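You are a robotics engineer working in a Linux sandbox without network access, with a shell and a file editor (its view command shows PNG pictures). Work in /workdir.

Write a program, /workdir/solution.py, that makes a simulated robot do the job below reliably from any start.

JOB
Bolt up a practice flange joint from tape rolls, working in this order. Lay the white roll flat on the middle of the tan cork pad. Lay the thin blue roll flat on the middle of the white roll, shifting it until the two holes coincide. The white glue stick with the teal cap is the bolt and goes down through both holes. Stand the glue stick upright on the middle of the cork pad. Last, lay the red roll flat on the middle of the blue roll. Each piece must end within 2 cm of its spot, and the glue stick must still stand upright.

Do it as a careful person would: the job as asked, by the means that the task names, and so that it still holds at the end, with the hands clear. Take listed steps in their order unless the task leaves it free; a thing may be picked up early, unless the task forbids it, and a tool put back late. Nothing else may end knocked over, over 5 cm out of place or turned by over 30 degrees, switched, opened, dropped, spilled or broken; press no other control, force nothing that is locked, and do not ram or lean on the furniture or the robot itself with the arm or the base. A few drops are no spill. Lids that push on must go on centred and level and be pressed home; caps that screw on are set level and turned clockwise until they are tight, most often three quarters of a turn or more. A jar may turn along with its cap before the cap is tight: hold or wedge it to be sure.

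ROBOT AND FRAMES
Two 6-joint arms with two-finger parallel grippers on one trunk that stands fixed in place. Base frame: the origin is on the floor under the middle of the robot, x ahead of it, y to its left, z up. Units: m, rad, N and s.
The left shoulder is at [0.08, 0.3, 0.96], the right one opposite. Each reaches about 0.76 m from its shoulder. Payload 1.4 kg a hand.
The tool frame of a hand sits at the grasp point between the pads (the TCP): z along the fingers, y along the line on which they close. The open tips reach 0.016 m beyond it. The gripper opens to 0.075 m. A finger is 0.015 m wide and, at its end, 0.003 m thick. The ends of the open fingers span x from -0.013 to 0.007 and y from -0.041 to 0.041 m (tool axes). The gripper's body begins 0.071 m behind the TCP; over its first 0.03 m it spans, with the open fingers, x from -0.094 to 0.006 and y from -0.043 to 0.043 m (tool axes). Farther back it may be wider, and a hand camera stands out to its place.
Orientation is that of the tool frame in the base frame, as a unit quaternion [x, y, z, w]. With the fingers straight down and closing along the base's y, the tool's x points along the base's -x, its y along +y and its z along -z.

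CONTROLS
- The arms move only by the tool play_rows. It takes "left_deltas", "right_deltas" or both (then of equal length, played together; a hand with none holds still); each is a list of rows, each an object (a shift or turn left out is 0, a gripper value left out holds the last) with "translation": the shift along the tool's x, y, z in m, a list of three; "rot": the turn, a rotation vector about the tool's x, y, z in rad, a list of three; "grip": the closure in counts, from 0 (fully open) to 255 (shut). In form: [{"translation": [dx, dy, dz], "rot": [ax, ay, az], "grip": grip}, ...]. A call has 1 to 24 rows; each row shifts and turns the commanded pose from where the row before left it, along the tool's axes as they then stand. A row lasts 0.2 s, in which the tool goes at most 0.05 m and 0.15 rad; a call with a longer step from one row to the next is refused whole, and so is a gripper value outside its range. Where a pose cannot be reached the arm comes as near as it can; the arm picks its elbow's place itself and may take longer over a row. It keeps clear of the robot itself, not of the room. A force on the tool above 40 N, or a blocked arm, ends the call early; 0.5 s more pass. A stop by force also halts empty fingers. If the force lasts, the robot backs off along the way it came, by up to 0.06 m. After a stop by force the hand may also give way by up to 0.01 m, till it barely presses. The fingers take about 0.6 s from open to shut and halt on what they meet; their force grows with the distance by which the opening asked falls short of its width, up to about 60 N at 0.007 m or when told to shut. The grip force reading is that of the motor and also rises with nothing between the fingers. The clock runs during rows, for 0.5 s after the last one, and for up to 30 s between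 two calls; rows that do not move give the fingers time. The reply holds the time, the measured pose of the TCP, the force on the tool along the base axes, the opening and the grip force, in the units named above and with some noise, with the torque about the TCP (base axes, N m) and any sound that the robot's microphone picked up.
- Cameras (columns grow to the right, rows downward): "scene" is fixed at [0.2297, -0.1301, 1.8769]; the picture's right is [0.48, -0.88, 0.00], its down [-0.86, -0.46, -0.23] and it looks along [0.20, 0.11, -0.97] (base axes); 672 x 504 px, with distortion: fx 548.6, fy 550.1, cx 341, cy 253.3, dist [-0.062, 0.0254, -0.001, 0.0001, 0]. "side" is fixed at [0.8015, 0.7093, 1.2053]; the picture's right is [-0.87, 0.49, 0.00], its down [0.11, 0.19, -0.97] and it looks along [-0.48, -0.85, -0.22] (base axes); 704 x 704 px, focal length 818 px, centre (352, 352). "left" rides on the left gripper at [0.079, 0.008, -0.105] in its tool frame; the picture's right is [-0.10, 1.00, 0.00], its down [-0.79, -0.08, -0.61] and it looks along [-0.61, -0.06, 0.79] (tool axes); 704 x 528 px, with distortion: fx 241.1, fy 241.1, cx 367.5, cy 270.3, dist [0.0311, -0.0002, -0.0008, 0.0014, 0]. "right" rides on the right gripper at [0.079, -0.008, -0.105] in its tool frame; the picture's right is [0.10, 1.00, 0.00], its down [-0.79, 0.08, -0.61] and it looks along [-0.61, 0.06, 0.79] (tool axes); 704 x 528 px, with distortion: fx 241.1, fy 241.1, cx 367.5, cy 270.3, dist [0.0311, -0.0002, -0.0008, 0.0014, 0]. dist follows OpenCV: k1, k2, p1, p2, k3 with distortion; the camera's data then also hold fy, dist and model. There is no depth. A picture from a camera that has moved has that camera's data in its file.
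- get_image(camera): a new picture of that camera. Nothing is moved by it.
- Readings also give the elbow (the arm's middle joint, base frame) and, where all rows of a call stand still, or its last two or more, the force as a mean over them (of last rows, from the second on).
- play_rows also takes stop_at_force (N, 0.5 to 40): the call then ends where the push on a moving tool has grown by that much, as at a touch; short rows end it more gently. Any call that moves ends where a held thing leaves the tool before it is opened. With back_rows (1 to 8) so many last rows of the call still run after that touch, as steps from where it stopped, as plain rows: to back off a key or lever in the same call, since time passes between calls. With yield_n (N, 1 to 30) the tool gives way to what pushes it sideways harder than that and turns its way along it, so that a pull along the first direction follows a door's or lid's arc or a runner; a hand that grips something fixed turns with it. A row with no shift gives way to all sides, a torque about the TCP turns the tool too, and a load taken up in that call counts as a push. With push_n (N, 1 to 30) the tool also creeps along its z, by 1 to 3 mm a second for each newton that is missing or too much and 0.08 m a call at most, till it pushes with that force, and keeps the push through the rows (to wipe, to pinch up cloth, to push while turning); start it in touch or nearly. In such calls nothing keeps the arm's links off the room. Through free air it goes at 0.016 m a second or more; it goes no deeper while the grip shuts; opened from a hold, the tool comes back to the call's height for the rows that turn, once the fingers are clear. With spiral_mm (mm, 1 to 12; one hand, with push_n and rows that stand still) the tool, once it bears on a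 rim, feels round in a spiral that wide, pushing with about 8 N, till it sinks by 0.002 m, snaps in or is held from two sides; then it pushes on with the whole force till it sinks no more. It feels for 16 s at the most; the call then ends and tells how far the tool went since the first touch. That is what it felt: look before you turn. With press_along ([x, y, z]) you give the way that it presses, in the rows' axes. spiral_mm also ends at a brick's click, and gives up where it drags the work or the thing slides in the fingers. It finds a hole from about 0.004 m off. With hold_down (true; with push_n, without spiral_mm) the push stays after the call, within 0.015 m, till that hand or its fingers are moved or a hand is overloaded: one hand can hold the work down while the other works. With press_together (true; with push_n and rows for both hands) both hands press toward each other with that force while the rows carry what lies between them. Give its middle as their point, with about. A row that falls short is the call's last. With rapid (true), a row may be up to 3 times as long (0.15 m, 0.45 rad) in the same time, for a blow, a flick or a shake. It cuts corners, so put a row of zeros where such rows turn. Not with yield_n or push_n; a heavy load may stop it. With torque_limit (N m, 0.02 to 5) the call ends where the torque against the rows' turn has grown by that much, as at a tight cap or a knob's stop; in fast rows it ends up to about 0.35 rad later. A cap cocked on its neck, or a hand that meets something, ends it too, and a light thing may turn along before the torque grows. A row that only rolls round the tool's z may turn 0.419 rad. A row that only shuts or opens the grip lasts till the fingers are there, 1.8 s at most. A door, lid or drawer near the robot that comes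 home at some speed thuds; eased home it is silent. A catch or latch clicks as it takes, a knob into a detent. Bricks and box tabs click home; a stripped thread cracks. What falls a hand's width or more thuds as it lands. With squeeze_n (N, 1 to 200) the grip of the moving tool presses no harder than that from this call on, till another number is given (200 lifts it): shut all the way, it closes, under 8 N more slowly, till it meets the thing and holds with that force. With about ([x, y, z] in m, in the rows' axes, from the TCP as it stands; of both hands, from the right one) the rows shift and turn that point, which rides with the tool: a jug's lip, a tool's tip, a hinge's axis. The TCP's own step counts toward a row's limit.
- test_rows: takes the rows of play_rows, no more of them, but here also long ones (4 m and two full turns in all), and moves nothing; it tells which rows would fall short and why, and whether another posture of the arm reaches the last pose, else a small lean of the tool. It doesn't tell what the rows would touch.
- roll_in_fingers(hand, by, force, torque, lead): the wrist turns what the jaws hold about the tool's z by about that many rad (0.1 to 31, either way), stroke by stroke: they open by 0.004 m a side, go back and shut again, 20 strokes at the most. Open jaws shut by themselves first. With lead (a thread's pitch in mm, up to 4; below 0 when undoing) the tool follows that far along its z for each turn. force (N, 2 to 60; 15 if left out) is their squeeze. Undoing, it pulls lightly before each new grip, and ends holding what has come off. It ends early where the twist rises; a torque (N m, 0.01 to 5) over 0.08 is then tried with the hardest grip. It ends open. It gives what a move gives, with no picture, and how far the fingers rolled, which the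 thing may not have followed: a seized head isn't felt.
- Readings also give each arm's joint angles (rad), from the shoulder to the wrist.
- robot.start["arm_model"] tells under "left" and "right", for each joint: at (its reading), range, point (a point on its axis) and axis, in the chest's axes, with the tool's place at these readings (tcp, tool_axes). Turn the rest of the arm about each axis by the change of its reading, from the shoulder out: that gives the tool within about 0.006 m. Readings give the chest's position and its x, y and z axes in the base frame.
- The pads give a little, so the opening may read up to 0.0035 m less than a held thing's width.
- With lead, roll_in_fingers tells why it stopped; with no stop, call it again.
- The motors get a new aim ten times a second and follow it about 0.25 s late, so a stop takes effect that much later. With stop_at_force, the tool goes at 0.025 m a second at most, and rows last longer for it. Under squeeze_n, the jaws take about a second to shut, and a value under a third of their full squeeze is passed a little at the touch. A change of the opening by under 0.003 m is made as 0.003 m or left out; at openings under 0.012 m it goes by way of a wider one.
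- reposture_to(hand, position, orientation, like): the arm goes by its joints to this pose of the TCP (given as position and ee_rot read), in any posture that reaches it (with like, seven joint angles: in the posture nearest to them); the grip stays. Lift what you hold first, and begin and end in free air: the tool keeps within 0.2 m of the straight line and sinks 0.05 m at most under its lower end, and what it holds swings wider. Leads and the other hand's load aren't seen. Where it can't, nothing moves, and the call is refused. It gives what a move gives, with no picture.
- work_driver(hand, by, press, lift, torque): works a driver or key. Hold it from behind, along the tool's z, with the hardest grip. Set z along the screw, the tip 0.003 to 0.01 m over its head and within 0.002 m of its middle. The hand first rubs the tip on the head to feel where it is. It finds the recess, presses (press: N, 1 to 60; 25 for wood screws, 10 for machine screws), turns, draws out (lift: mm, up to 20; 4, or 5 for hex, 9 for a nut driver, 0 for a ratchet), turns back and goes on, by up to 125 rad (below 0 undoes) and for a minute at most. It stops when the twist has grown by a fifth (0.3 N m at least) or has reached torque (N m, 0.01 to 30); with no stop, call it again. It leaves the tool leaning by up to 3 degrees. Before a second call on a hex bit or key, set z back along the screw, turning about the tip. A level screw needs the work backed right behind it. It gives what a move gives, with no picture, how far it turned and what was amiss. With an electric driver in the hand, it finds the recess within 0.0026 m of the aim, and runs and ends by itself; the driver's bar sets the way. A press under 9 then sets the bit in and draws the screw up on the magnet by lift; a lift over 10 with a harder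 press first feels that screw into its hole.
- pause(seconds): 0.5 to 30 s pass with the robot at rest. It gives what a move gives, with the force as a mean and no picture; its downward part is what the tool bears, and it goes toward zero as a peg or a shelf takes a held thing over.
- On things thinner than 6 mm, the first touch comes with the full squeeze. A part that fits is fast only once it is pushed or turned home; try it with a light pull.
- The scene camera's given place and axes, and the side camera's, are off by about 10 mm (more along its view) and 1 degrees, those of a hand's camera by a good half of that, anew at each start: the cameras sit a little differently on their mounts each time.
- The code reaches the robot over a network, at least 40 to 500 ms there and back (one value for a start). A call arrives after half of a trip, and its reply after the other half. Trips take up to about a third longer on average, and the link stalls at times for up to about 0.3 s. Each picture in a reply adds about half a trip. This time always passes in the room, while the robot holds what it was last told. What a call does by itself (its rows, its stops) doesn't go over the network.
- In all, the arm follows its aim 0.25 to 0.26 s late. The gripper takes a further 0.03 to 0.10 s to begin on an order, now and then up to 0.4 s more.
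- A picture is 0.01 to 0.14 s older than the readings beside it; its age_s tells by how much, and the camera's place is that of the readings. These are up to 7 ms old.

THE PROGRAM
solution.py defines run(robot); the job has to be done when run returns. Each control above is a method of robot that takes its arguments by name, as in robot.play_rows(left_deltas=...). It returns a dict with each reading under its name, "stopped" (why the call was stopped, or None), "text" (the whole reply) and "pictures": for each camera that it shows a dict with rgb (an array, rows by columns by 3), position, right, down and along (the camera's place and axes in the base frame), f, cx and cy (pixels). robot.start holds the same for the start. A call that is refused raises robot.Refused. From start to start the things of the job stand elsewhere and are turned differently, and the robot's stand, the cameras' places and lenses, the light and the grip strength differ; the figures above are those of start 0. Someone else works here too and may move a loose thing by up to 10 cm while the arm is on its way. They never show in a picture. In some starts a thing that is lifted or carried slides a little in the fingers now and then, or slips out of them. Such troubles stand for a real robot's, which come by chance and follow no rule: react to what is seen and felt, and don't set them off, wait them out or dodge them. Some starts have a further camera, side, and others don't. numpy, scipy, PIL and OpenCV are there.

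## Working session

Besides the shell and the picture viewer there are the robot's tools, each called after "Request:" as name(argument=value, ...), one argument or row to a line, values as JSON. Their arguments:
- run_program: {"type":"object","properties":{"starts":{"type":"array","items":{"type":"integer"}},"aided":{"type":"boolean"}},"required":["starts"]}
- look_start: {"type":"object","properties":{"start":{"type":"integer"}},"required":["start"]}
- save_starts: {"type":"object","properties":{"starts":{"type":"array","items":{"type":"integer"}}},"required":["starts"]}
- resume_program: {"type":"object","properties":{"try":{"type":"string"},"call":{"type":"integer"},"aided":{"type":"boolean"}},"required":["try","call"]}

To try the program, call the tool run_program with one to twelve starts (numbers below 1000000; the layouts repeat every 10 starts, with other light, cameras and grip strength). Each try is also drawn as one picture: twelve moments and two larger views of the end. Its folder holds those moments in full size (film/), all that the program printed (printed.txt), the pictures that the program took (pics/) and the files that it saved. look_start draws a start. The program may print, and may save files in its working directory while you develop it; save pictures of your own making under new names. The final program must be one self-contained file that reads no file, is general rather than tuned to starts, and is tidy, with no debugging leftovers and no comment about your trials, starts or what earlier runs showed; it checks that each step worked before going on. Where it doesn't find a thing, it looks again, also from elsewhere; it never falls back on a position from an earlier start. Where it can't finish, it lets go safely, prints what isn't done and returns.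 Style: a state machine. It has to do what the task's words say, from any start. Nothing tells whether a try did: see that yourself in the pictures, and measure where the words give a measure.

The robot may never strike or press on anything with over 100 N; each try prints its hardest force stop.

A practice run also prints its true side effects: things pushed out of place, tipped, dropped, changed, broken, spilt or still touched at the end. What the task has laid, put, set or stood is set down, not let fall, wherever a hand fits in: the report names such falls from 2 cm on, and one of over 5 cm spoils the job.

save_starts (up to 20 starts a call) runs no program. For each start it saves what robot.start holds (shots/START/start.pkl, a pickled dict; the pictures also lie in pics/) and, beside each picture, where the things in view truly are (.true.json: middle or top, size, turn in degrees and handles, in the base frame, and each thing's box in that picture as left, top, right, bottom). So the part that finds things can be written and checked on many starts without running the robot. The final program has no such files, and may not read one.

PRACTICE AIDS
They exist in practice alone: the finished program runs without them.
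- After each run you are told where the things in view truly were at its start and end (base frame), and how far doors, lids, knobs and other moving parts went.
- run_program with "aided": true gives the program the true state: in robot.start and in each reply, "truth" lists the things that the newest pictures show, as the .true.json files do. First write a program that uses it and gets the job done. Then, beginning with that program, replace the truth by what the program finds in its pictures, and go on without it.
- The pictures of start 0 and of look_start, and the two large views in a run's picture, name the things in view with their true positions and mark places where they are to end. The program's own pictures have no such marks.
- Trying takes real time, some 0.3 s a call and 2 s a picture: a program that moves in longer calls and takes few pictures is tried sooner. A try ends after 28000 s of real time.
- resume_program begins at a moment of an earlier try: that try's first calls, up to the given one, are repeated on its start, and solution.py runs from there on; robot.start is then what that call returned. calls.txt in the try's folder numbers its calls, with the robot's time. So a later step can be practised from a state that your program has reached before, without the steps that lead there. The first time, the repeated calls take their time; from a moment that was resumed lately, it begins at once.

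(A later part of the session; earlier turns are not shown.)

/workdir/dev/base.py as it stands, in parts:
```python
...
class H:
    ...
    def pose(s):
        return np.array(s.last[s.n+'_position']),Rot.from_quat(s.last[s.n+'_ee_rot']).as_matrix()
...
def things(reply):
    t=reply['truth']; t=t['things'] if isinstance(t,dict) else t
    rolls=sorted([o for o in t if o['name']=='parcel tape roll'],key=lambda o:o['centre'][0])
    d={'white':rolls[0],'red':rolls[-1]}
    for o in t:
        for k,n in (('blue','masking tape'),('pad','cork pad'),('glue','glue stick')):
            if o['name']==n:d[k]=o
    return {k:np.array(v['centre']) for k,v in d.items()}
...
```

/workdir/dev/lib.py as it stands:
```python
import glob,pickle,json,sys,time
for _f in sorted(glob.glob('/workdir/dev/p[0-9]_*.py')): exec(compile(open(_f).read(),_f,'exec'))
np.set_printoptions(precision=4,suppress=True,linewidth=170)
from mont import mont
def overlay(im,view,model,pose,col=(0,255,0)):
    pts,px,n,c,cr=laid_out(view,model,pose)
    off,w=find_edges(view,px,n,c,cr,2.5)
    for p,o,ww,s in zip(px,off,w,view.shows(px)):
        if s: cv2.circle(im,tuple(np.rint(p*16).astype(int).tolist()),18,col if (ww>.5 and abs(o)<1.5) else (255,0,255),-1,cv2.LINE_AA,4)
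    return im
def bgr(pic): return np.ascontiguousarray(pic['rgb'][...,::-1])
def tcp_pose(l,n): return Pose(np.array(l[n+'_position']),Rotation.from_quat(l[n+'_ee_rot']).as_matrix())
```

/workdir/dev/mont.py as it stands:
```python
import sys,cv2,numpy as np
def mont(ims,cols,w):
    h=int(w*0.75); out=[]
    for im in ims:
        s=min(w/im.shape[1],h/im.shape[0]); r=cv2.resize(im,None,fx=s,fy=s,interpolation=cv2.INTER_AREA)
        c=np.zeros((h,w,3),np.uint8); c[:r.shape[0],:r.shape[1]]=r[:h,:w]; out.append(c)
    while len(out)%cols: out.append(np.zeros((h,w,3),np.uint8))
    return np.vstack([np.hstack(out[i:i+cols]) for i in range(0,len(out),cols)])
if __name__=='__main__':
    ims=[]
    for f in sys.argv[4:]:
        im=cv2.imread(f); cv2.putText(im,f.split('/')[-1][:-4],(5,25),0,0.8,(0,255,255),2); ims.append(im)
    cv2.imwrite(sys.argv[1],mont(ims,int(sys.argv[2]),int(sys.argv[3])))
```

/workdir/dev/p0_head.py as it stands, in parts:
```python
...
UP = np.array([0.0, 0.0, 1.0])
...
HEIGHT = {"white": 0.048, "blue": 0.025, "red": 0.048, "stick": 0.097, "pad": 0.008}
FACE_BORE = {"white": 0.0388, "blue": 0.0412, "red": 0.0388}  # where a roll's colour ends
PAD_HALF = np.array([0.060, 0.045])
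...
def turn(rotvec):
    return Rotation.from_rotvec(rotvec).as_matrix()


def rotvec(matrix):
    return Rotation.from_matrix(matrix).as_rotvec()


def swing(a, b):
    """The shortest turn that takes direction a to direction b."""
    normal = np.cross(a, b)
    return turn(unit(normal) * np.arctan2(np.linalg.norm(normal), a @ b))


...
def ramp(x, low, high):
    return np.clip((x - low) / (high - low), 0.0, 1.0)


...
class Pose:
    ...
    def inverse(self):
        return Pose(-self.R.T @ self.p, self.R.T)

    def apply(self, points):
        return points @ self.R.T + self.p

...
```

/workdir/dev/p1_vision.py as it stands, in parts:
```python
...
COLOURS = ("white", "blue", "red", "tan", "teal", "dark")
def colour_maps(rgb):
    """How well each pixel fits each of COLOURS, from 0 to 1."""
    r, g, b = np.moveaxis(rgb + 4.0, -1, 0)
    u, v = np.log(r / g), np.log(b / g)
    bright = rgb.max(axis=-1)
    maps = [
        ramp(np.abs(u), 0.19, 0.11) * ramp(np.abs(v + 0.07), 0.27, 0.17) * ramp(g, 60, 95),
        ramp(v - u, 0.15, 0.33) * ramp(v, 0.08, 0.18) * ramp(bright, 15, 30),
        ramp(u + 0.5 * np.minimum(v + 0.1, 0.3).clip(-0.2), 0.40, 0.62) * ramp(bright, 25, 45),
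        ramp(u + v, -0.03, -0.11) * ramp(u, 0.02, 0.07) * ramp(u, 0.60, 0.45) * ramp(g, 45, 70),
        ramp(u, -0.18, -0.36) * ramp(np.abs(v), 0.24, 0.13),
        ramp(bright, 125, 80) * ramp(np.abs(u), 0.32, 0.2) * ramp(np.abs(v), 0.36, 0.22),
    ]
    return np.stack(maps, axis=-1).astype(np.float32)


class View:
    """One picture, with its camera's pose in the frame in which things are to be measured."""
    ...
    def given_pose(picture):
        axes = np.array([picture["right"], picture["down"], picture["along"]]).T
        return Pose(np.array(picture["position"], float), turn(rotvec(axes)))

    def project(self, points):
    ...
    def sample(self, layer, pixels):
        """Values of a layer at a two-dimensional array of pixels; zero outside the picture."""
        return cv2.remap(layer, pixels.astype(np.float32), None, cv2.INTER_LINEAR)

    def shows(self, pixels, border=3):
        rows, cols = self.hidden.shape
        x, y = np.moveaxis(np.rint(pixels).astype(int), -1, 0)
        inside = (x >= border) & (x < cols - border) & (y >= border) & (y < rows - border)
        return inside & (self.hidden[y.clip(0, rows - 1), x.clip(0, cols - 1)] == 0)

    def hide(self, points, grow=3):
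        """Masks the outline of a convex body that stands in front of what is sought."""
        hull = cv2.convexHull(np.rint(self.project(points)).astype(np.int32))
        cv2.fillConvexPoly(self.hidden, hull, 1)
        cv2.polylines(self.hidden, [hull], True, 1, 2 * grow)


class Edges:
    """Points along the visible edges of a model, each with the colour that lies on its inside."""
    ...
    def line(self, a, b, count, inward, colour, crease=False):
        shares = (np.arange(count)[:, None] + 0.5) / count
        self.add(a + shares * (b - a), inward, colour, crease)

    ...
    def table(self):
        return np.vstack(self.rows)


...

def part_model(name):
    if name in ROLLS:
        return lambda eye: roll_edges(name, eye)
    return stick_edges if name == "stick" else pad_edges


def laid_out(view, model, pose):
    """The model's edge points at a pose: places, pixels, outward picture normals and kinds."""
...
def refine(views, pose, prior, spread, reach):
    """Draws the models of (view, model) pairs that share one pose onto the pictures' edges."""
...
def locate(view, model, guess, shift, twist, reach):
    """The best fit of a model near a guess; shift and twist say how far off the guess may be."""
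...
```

View /workdir/m.png

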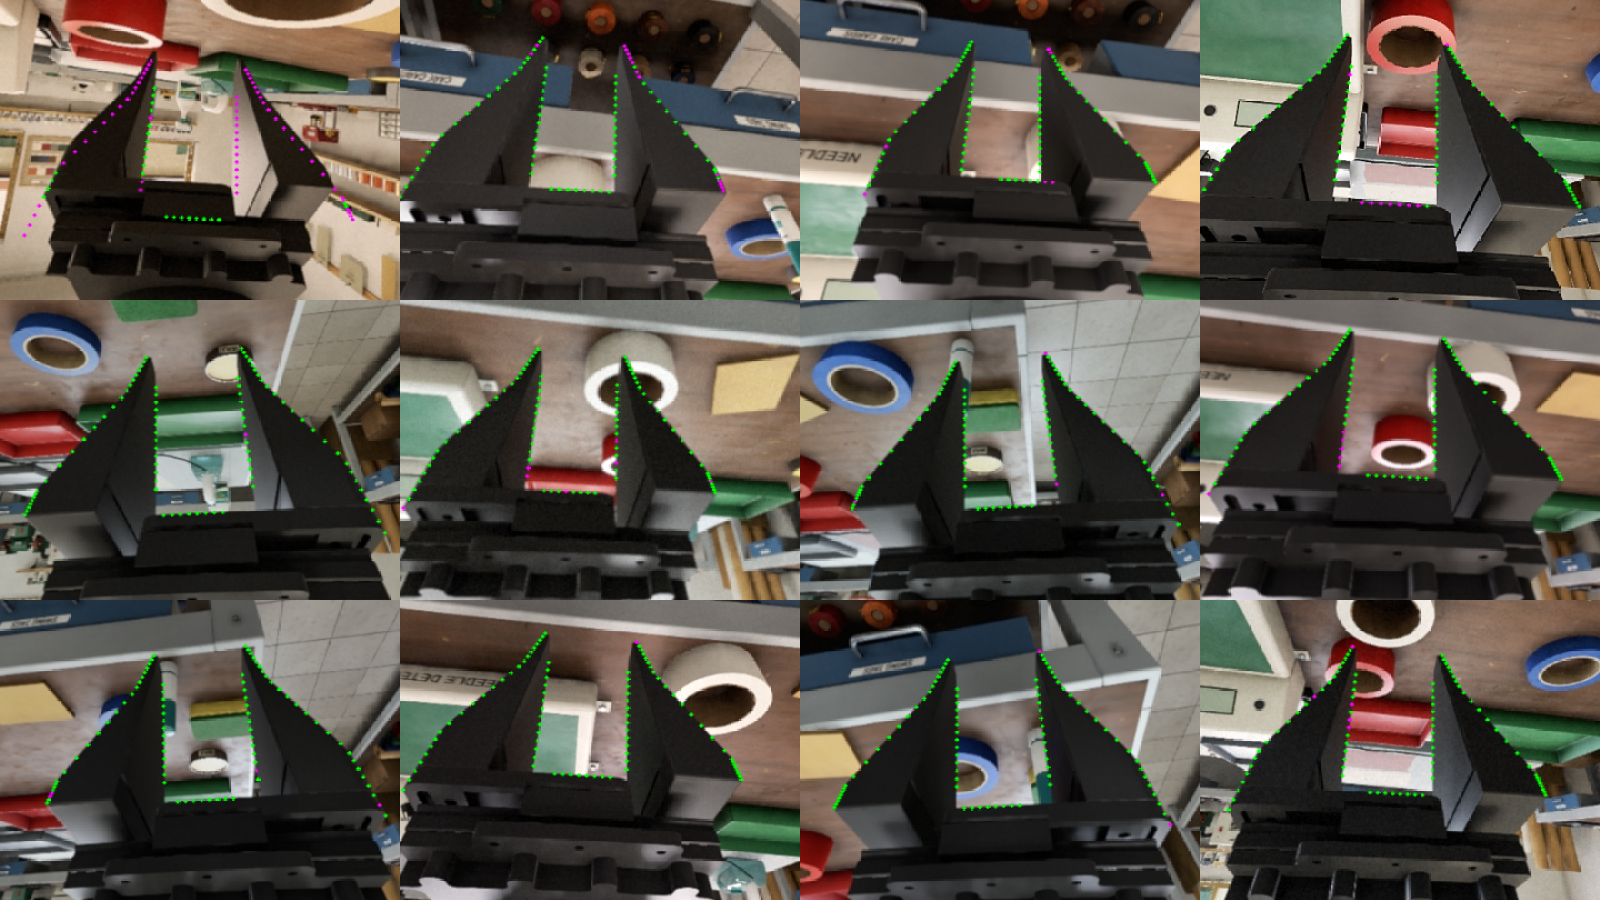

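```bash
cd /workdir/dev; python3 - <<'EOF'
s=open('p1_vision.py').read()
s=s.replace("ramp(bright, 125, 80) * ramp(np.abs(u), 0.32, 0.2) * ramp(np.abs(v), 0.36, 0.22),","ramp(bright, 130, 85) * ramp(np.abs(u), 0.6, 0.4) * ramp(np.abs(v), 0.8, 0.55),")
s=s.replace('''def part_model(name):''','''def finger_edges(width, mirror):
    """The outline of the open fingers in the tool frame; the left gripper mirrors the right one."""
    edges = Edges()
    for side in (-1, 1):
        def at(x, y, z):
            return np.array([x, side * (width / 2 + y), z])
        inward = np.array([0.0, -side, 0.0])
        edges.line(at(0.0062, 0.002, 0.017), at(0.0067, 0.0071, -0.0123), 10, inward, "dark")
        edges.line(at(0.0067, 0.0071, -0.0123), at(0.0061, 0.0237, -0.0503), 14, inward, "dark")
        edges.line(at(-0.0079, 0.0, 0.0128), at(-0.0452, 0.002, -0.0282), 14, -inward, "dark")
    rack = np.array([0.0076, mirror * (0.013 - width / 2), -0.064])
    edges.line(rack, rack + [0, mirror * 0.016, 0], 8, -UP, "dark")
    return edges.table()


def part_model(name):''')
open('p1_vision.py','w').write(s)
EOF
cat > p2_map.py <<'EOF'
# ------------------------------------------------------------------------- the map of the bench

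CELL = 0.0025
GRID_X, GRID_Y = np.meshgrid(np.arange(0.2, 1.05, CELL), np.arange(-0.7, 0.7, CELL), indexing="ij")
GRID_LOW = np.array([GRID_X[0, 0], GRID_Y[0, 0]])


def resting(name, xy, floor, R=None):
    return Pose(np.array([xy[0], xy[1], floor + HEIGHT[name] / 2]), np.eye(3) if R is None else R)


def plane_pixels(view, z):
    return view.project(np.dstack([GRID_X, GRID_Y, np.full(GRID_X.shape, z)]))


def templates(name):
    """(yaw, template) pairs: positive where the part's colour lies, negative round it."""
    x, y = np.meshgrid(*[np.arange(-36, 37) * CELL] * 2, indexing="ij")
    r = np.hypot(x, y)
    if name == "pad":
        shapes = []
        for yaw in np.radians(np.arange(0, 180, 12)):
            out = np.maximum(np.abs(x * np.cos(yaw) + y * np.sin(yaw)) - PAD_HALF[0],
                             np.abs(y * np.cos(yaw) - x * np.sin(yaw)) - PAD_HALF[1])
            shapes.append((yaw, out < 0, (out > 0.002) & (out < 0.015)))
    elif name == "stick":
        shapes = [(0.0, r < 0.011, (r > 0.032) & (r < 0.05))]
    else:
        shapes = [(0.0, (r > FACE_BORE[name]) & (r < RADIUS[name]), (r < 0.034) | (np.abs(r - 0.074) < 0.006))]
    return [(yaw, (on / on.sum() - off / off.sum()).astype(np.float32)) for yaw, on, off in shapes]


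def candidates(view, name, floor, count=2):
    """Poses, resting at a given height, at which the picture looks most like the part."""
    colour = COLOURS.index({"pad": "tan", "stick": "teal"}.get(name, name))
    top = floor + HEIGHT[name] - (0.012 if name == "stick" else 0.0)
    layer = view.sample(np.ascontiguousarray(view.colour[..., colour]), plane_pixels(view, top))
    shapes = templates(name)
    scores = np.array([cv2.filter2D(layer, -1, t, borderType=cv2.BORDER_CONSTANT) for _, t in shapes])
    found = []
    for _ in range(count):
        k, i, j = np.unravel_index(np.argmax(scores), scores.shape)
        if scores[k, i, j] < 0.25:
            break
        found.append(resting(name, (GRID_X[i, j], GRID_Y[i, j]), floor, turn(shapes[k][0] * UP)))
        scores[:, max(i - 16, 0):i + 17, max(j - 16, 0):j + 17] = 0
    return found


EOF
cat > t_scene.py <<'EOF'
from lib import *
from base import things
ims=[]
for s in range(20):
    d=pickle.load(open(f'../shots/{s}/start.pkl','rb')); T=things({'truth':json.load(open(f'../shots/{s}/pics/000_scene.true.json'))}); T['stick']=T['glue']
    t0=time.time(); v=View(d['pictures']['scene']); im=bgr(d['pictures']['scene']); out=[]
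    for k in ('white','blue','red','pad','stick'):
        C=candidates(v,k,0.9)
        F=[locate(v,part_model(k),c,[0.005,0.005,0.02 if k!='stick' else 0.003],[0.01,0.01,0.12 if k=='pad' else 0.01],3) for c in C]
        if not F: out.append(k+' none'); continue
        F.sort(key=lambda f:-f.seen); f=F[0]
        out.append(f"{k} {np.rint((f.pose.p-T[k])*1e3).astype(int)} {f.seen:.2f}"+(f"/{F[1].seen:.2f}" if len(F)>1 else ''))
        overlay(im,v,part_model(k),f.pose)
    print(s,' '.join(out),round(time.time()-t0,1)); ims.append(im)
cv2.imwrite('../m.png',mont(ims[10:16],3,672))
EOF
python3 t_scene.py
```

```text
0 white [18  9  7] 0.96/0.24 blue [23  9 10] 0.99 red [19  7  5] 0.99/0.18 pad [22 10  3] 1.00/0.32 stick [24 16  1] 0.89/0.10 1.7
1 white [ 8 -6  7] 1.00/0.19 blue [ 0 -2  7] 0.99 red [12 -1  7] 0.98/0.15 pad [ 5 -5  4] 1.00/0.13 stick [-1 -4  0] 0.47 1.6
2 white [-20  22  -1] 1.00/0.20 blue [-19  22   7] 0.97/0.19 red [-22  21   1] 0.99/0.23 pad [-17  21  -5] 1.00/0.32 stick [-15  22   1] 0.82 1.6
3 white [31 15  0] 1.00/0.19 blue [31 15  5] 0.98 red [32 14  1] 0.98/0.21 pad [33 15  0] 1.00/0.33 stick [32 15  1] 0.72 1.5
4 white [ 19 -21   8] 0.99/0.12 blue [ 20 -19  11] 1.00 red [ 21 -22   7] 0.98 pad [ 20 -20   5] 1.00/0.11 stick [ 20 -17   0] 0.59 1.4
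5 white [-14   3  -9] 0.98/0.25 blue [-12   0  -2] 0.98 red [-16   1  -7] 0.98/0.17 pad [-12   4 -11] 0.99/0.18 stick [-11  -3   2] 0.73 1.2
6 white [-7  3  4] 1.00/0.16 blue [-10   4   4] 0.98 red [-6  3  1] 0.98/0.17 pad [-10   2   4] 1.00/0.14 stick [-12   4   1] 0.78 1.3
7 white [ -7 -21   1] 0.97/0.34 blue [ -9 -22   0] 0.98 red [ -7 -21  -1] 0.97/0.18 pad [ -5 -22  -7] 1.00/0.33 stick [ -6 -20   1] 0.70/0.00 1.8
8 white [ 5 10  0] 1.00/0.19 blue [12  8  4] 0.99/0.06 red [ 6  4 -2] 0.96/0.21 pad [ 9  6 -9] 0.99/0.32 stick [13  5  1] 0.63/0.18 1.9
9 white [ -3 -20   5] 0.97/0.19 blue [ -5 -19  11] 1.00 red [ -2 -19   3] 0.98/0.13 pad [ -4 -19   4] 1.00/0.33 stick [ -4 -18   1] 0.60/0.13 1.7
10 white [13 16  0] 0.99/0.17 blue [12 14  6] 0.97 red [12 15 -4] 0.95 pad [13 15 -4] 1.00/0.15 stick [12 15  2] 0.84 1.4
11 white [-8  6 16] 0.94/0.21 blue [-10  10  18] 0.99 red [-4  7 16] 0.96/0.08 pad [-9  8 16] 1.00/0.33 stick [-13  12   1] 0.77/0.30 1.7
12 white [  1 -11  -9] 0.99/0.15 blue [  3 -17  -3] 0.91 red [  0 -13 -15] 0.92/0.12 pad [  1 -13 -16] 1.00/0.20 stick [  5 -19   1] 0.77/0.18 1.4
13 white [-1 13  0] 0.97/0.18 blue [-1 13  9] 0.95 red [-1 11 -1] 0.97/0.06 pad [ 0 10 -2] 1.00/0.57 stick [ 0 10  1] 0.73 1.4
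14 white [3 1 4] 0.99/0.16 blue [-2  3  8] 0.95 red [5 3 1] 0.97/0.11 pad [0 2 5] 1.00/0.18 stick [-4  3  1] 0.74 1.4
15 white [-19  -2  -6] 0.99/0.29 blue [-19  -4  -2] 1.00/0.06 red [-21  -3 -10] 0.95/0.24 pad [-20  -3 -10] 1.00/0.32 stick [-17  -5   1] 0.79/0.18 1.7
16 white [-8  4  5] 1.00/0.17 blue [-4  2  8] 0.96/0.24 red [-8  0  2] 0.96/0.24 pad [-6  3 -2] 0.98/0.30 stick [-1  5  1] 0.59/0.07 1.8
17 white [ 6  7 -4] 1.00/0.20 blue [5 6 6] 0.97 red [ 7  7 -5] 0.96/0.15 pad [ 6  8 -3] 1.00/0.40 stick [6 8 1] 0.83 1.5
18 white [-7 13 -2] 1.00/0.24 blue [-7 12  7] 0.95 red [-7 12 -6] 0.94/0.19 pad [-7 13 -4] 1.00/0.33 stick [-6 12  1] 0.75/0.00 1.7
19 white [30  9  7] 1.00/0.18 blue [26 12 11] 0.99 red [32 12  8] 0.98 pad [28 11 11] 1.00/0.19 stick [23 13  1] 0.80 1.3
```

View /workdir/m.png

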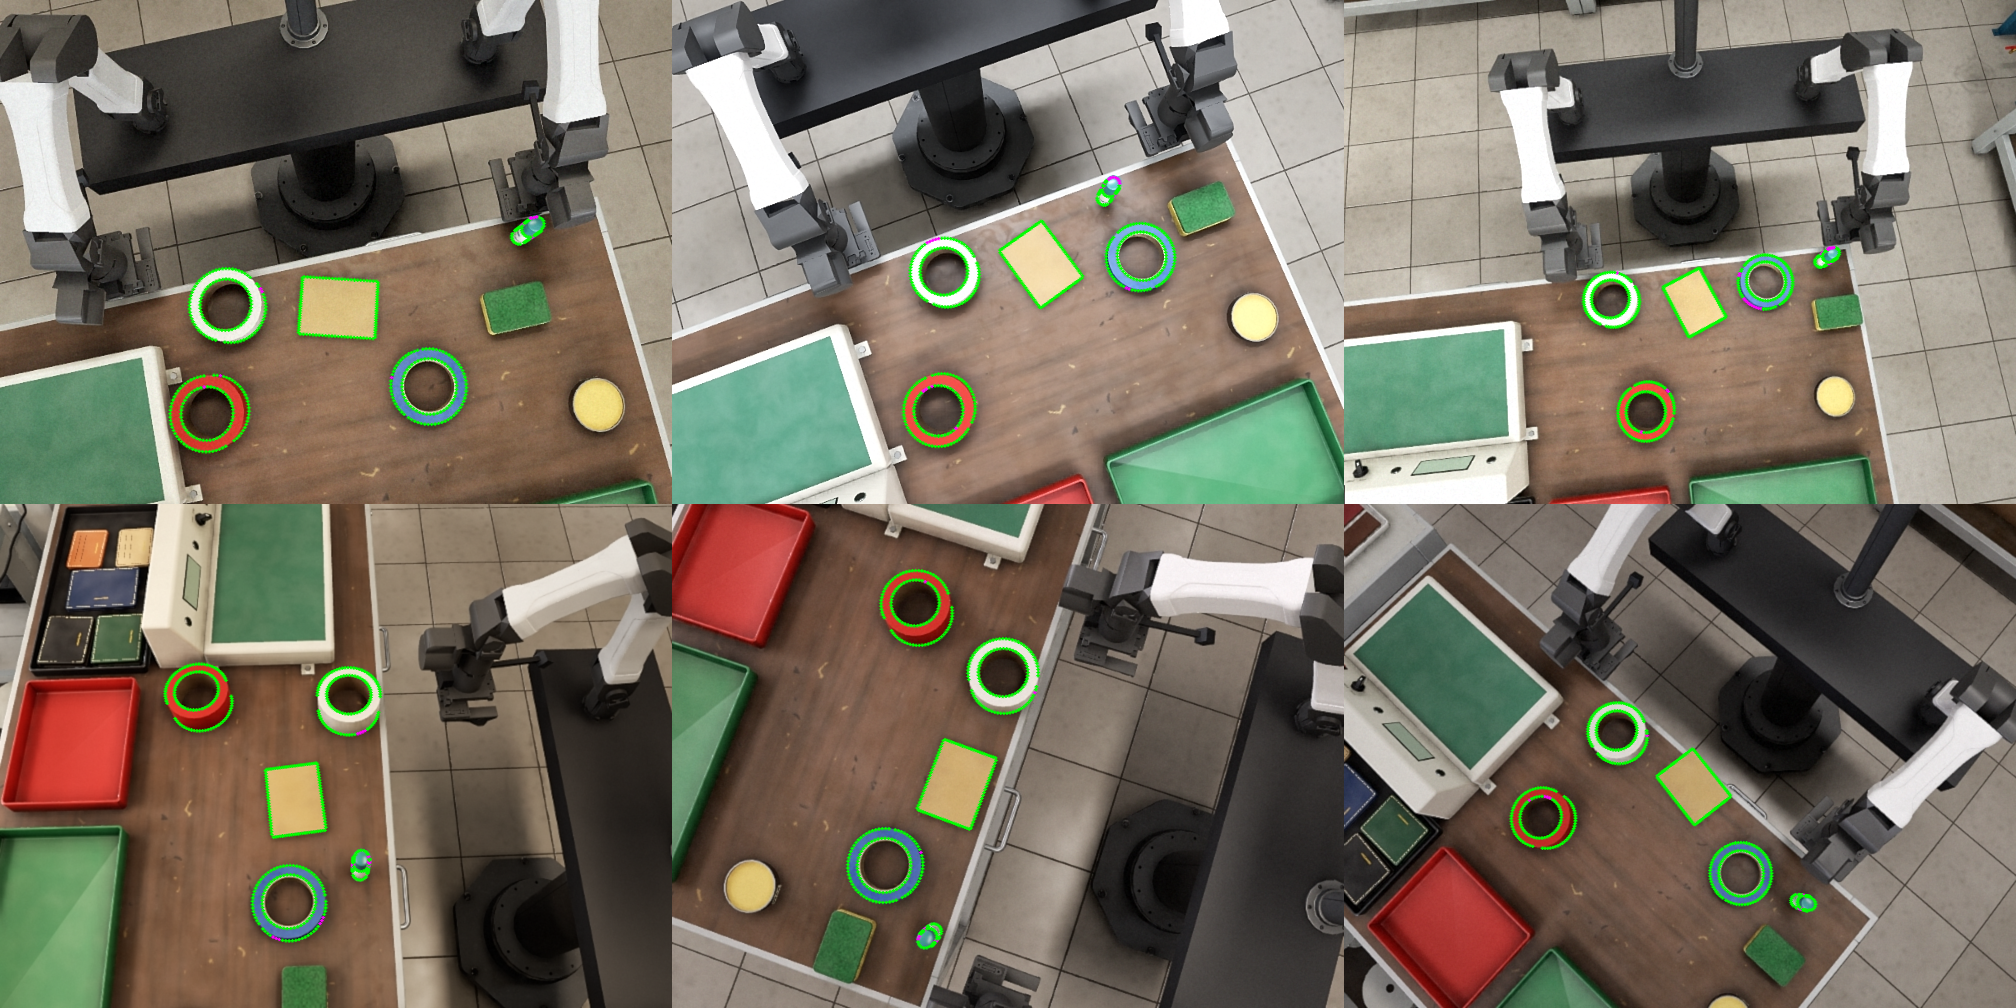

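```bash
cd /workdir/dev; sed -i 's/"blue": 0.0412/"blue": 0.0416/' p1_vision.py p0_head.py; cat > t_hand.py <<'EOF'
from lib import *
I=Pose(np.zeros(3),np.eye(3)); SP=np.r_[[0.006]*3,[0.008]*3]
NAMES={'cork pad':'pad','masking tape':'blue','glue stick':'stick'}
ims=[]
def hide_hand(v,tool,w):
    for s in(-1,1):
        v.hide(tool.apply(np.array([[x,s*(w/2+y),z] for x,y,z in[(.007,0,.017),(.007,.003,.017),(-.01,0,.016),(.007,.025,-.055),(.007,.025,-.07),(-.085,0,-.068),(.007,0,-.07)]])))
    v.hide(tool.apply(np.array([[x,y,z] for x in(.008,-.09) for y in(-.045,.045) for z in(-.064,-.13)])))
for f in sorted(glob.glob('/workdir/runs/00[234]*/log.pkl'))[:int(sys.argv[1])]:
  L=pickle.load(open(f,'rb'))
  for n in('right','left'):
    E=[e for e in L if e['cam']==n and e['tag'] not in('grip','lift','over','set','down','open')]
    if not E: continue
    mir=1 if n=='right' else -1
    nom=tcp_pose(E[0]['last'],n).inverse()@View.given_pose(E[0]['reply']['pictures'][n])
    vm=[(View(e['reply']['pictures'][n],nom),(lambda eye,w=e['last'][n+'_width']:finger_edges(w,mir))) for e in E[:2]]
    ff=max((refine(vm,locate(v,m,I,0.006,0.008,5).pose,I,SP,4) for v,m in vm),key=lambda f:f.seen)
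    mount=ff.pose.inverse()@nom
    print(f.split('/')[-2],n,'mount',(ff.pose.p*1e3).round(1),round(ff.share,2))
    for e in E[1:]:
        tool=tcp_pose(e['last'],n); pic=e['reply']['pictures'][n]; v=View(pic,tool@mount); hide_hand(v,tool,e['last'][n+'_width']); im=bgr(pic)
        t=e['reply']['truth']; t=t['things'] if isinstance(t,dict) else t
        for o in t:
            c=np.array(o['centre']); k=NAMES.get(o['name'])
            if o['name']=='parcel tape roll':
                b=o['box']; cm=v.colour[max(b[1],0):b[3],max(b[0],0):b[2]].mean((0,1)); k='red' if cm[2]>0.25 else 'white'
            if k is None or np.linalg.norm(c-v.camera.p)>0.27: continue
            g=Pose(c,turn(np.radians(o['yaw'])*UP))
            if v.shows(laid_out(v,part_model(k),g)[1]).mean()<0.7: continue
            ft=locate(v,part_model(k),g,0.015,0.05,5); overlay(im,v,part_model(k),ft.pose)
            dR=swing(ft.pose.axis,UP); dp=c-dR@(ft.pose.p-tool.p)-tool.p
            psi=np.arctan2(tool.R[1,2],tool.R[0,2]); H=turn(-psi*UP)
            print(f"   {e['tag']:6s}{k:6s} share {ft.share:.2f} roll/pitch",np.degrees(H@rotvec(dR))[:2].round(1),'+-',np.degrees(ft.error[3:5]).round(1),'dp',(H@dp*1e3).round().astype(int),'rel',(H@(c-tool.p)*1e3).round().astype(int))
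        if e['tag']!='cal2': ims.append(im)
cv2.imwrite('../m.png',mont(ims[::max(1,len(ims)//12)][:12],4,500))
EOF
python3 t_hand.py 6
```

```text
002_start1 right mount [-9.5 -0.9  8.6] 0.8Traceback (most recent call last):
  File "/workdir/dev/t_hand.py", line 26, in <module>
    b=o['box']; cm=v.colour[max(b[1],0):b[3],max(b[0],0):b[2]].mean((0,1)); k='red' if cm[2]>0.25 else 'white'
      ~^^^^^^^
KeyError: 'box'
```

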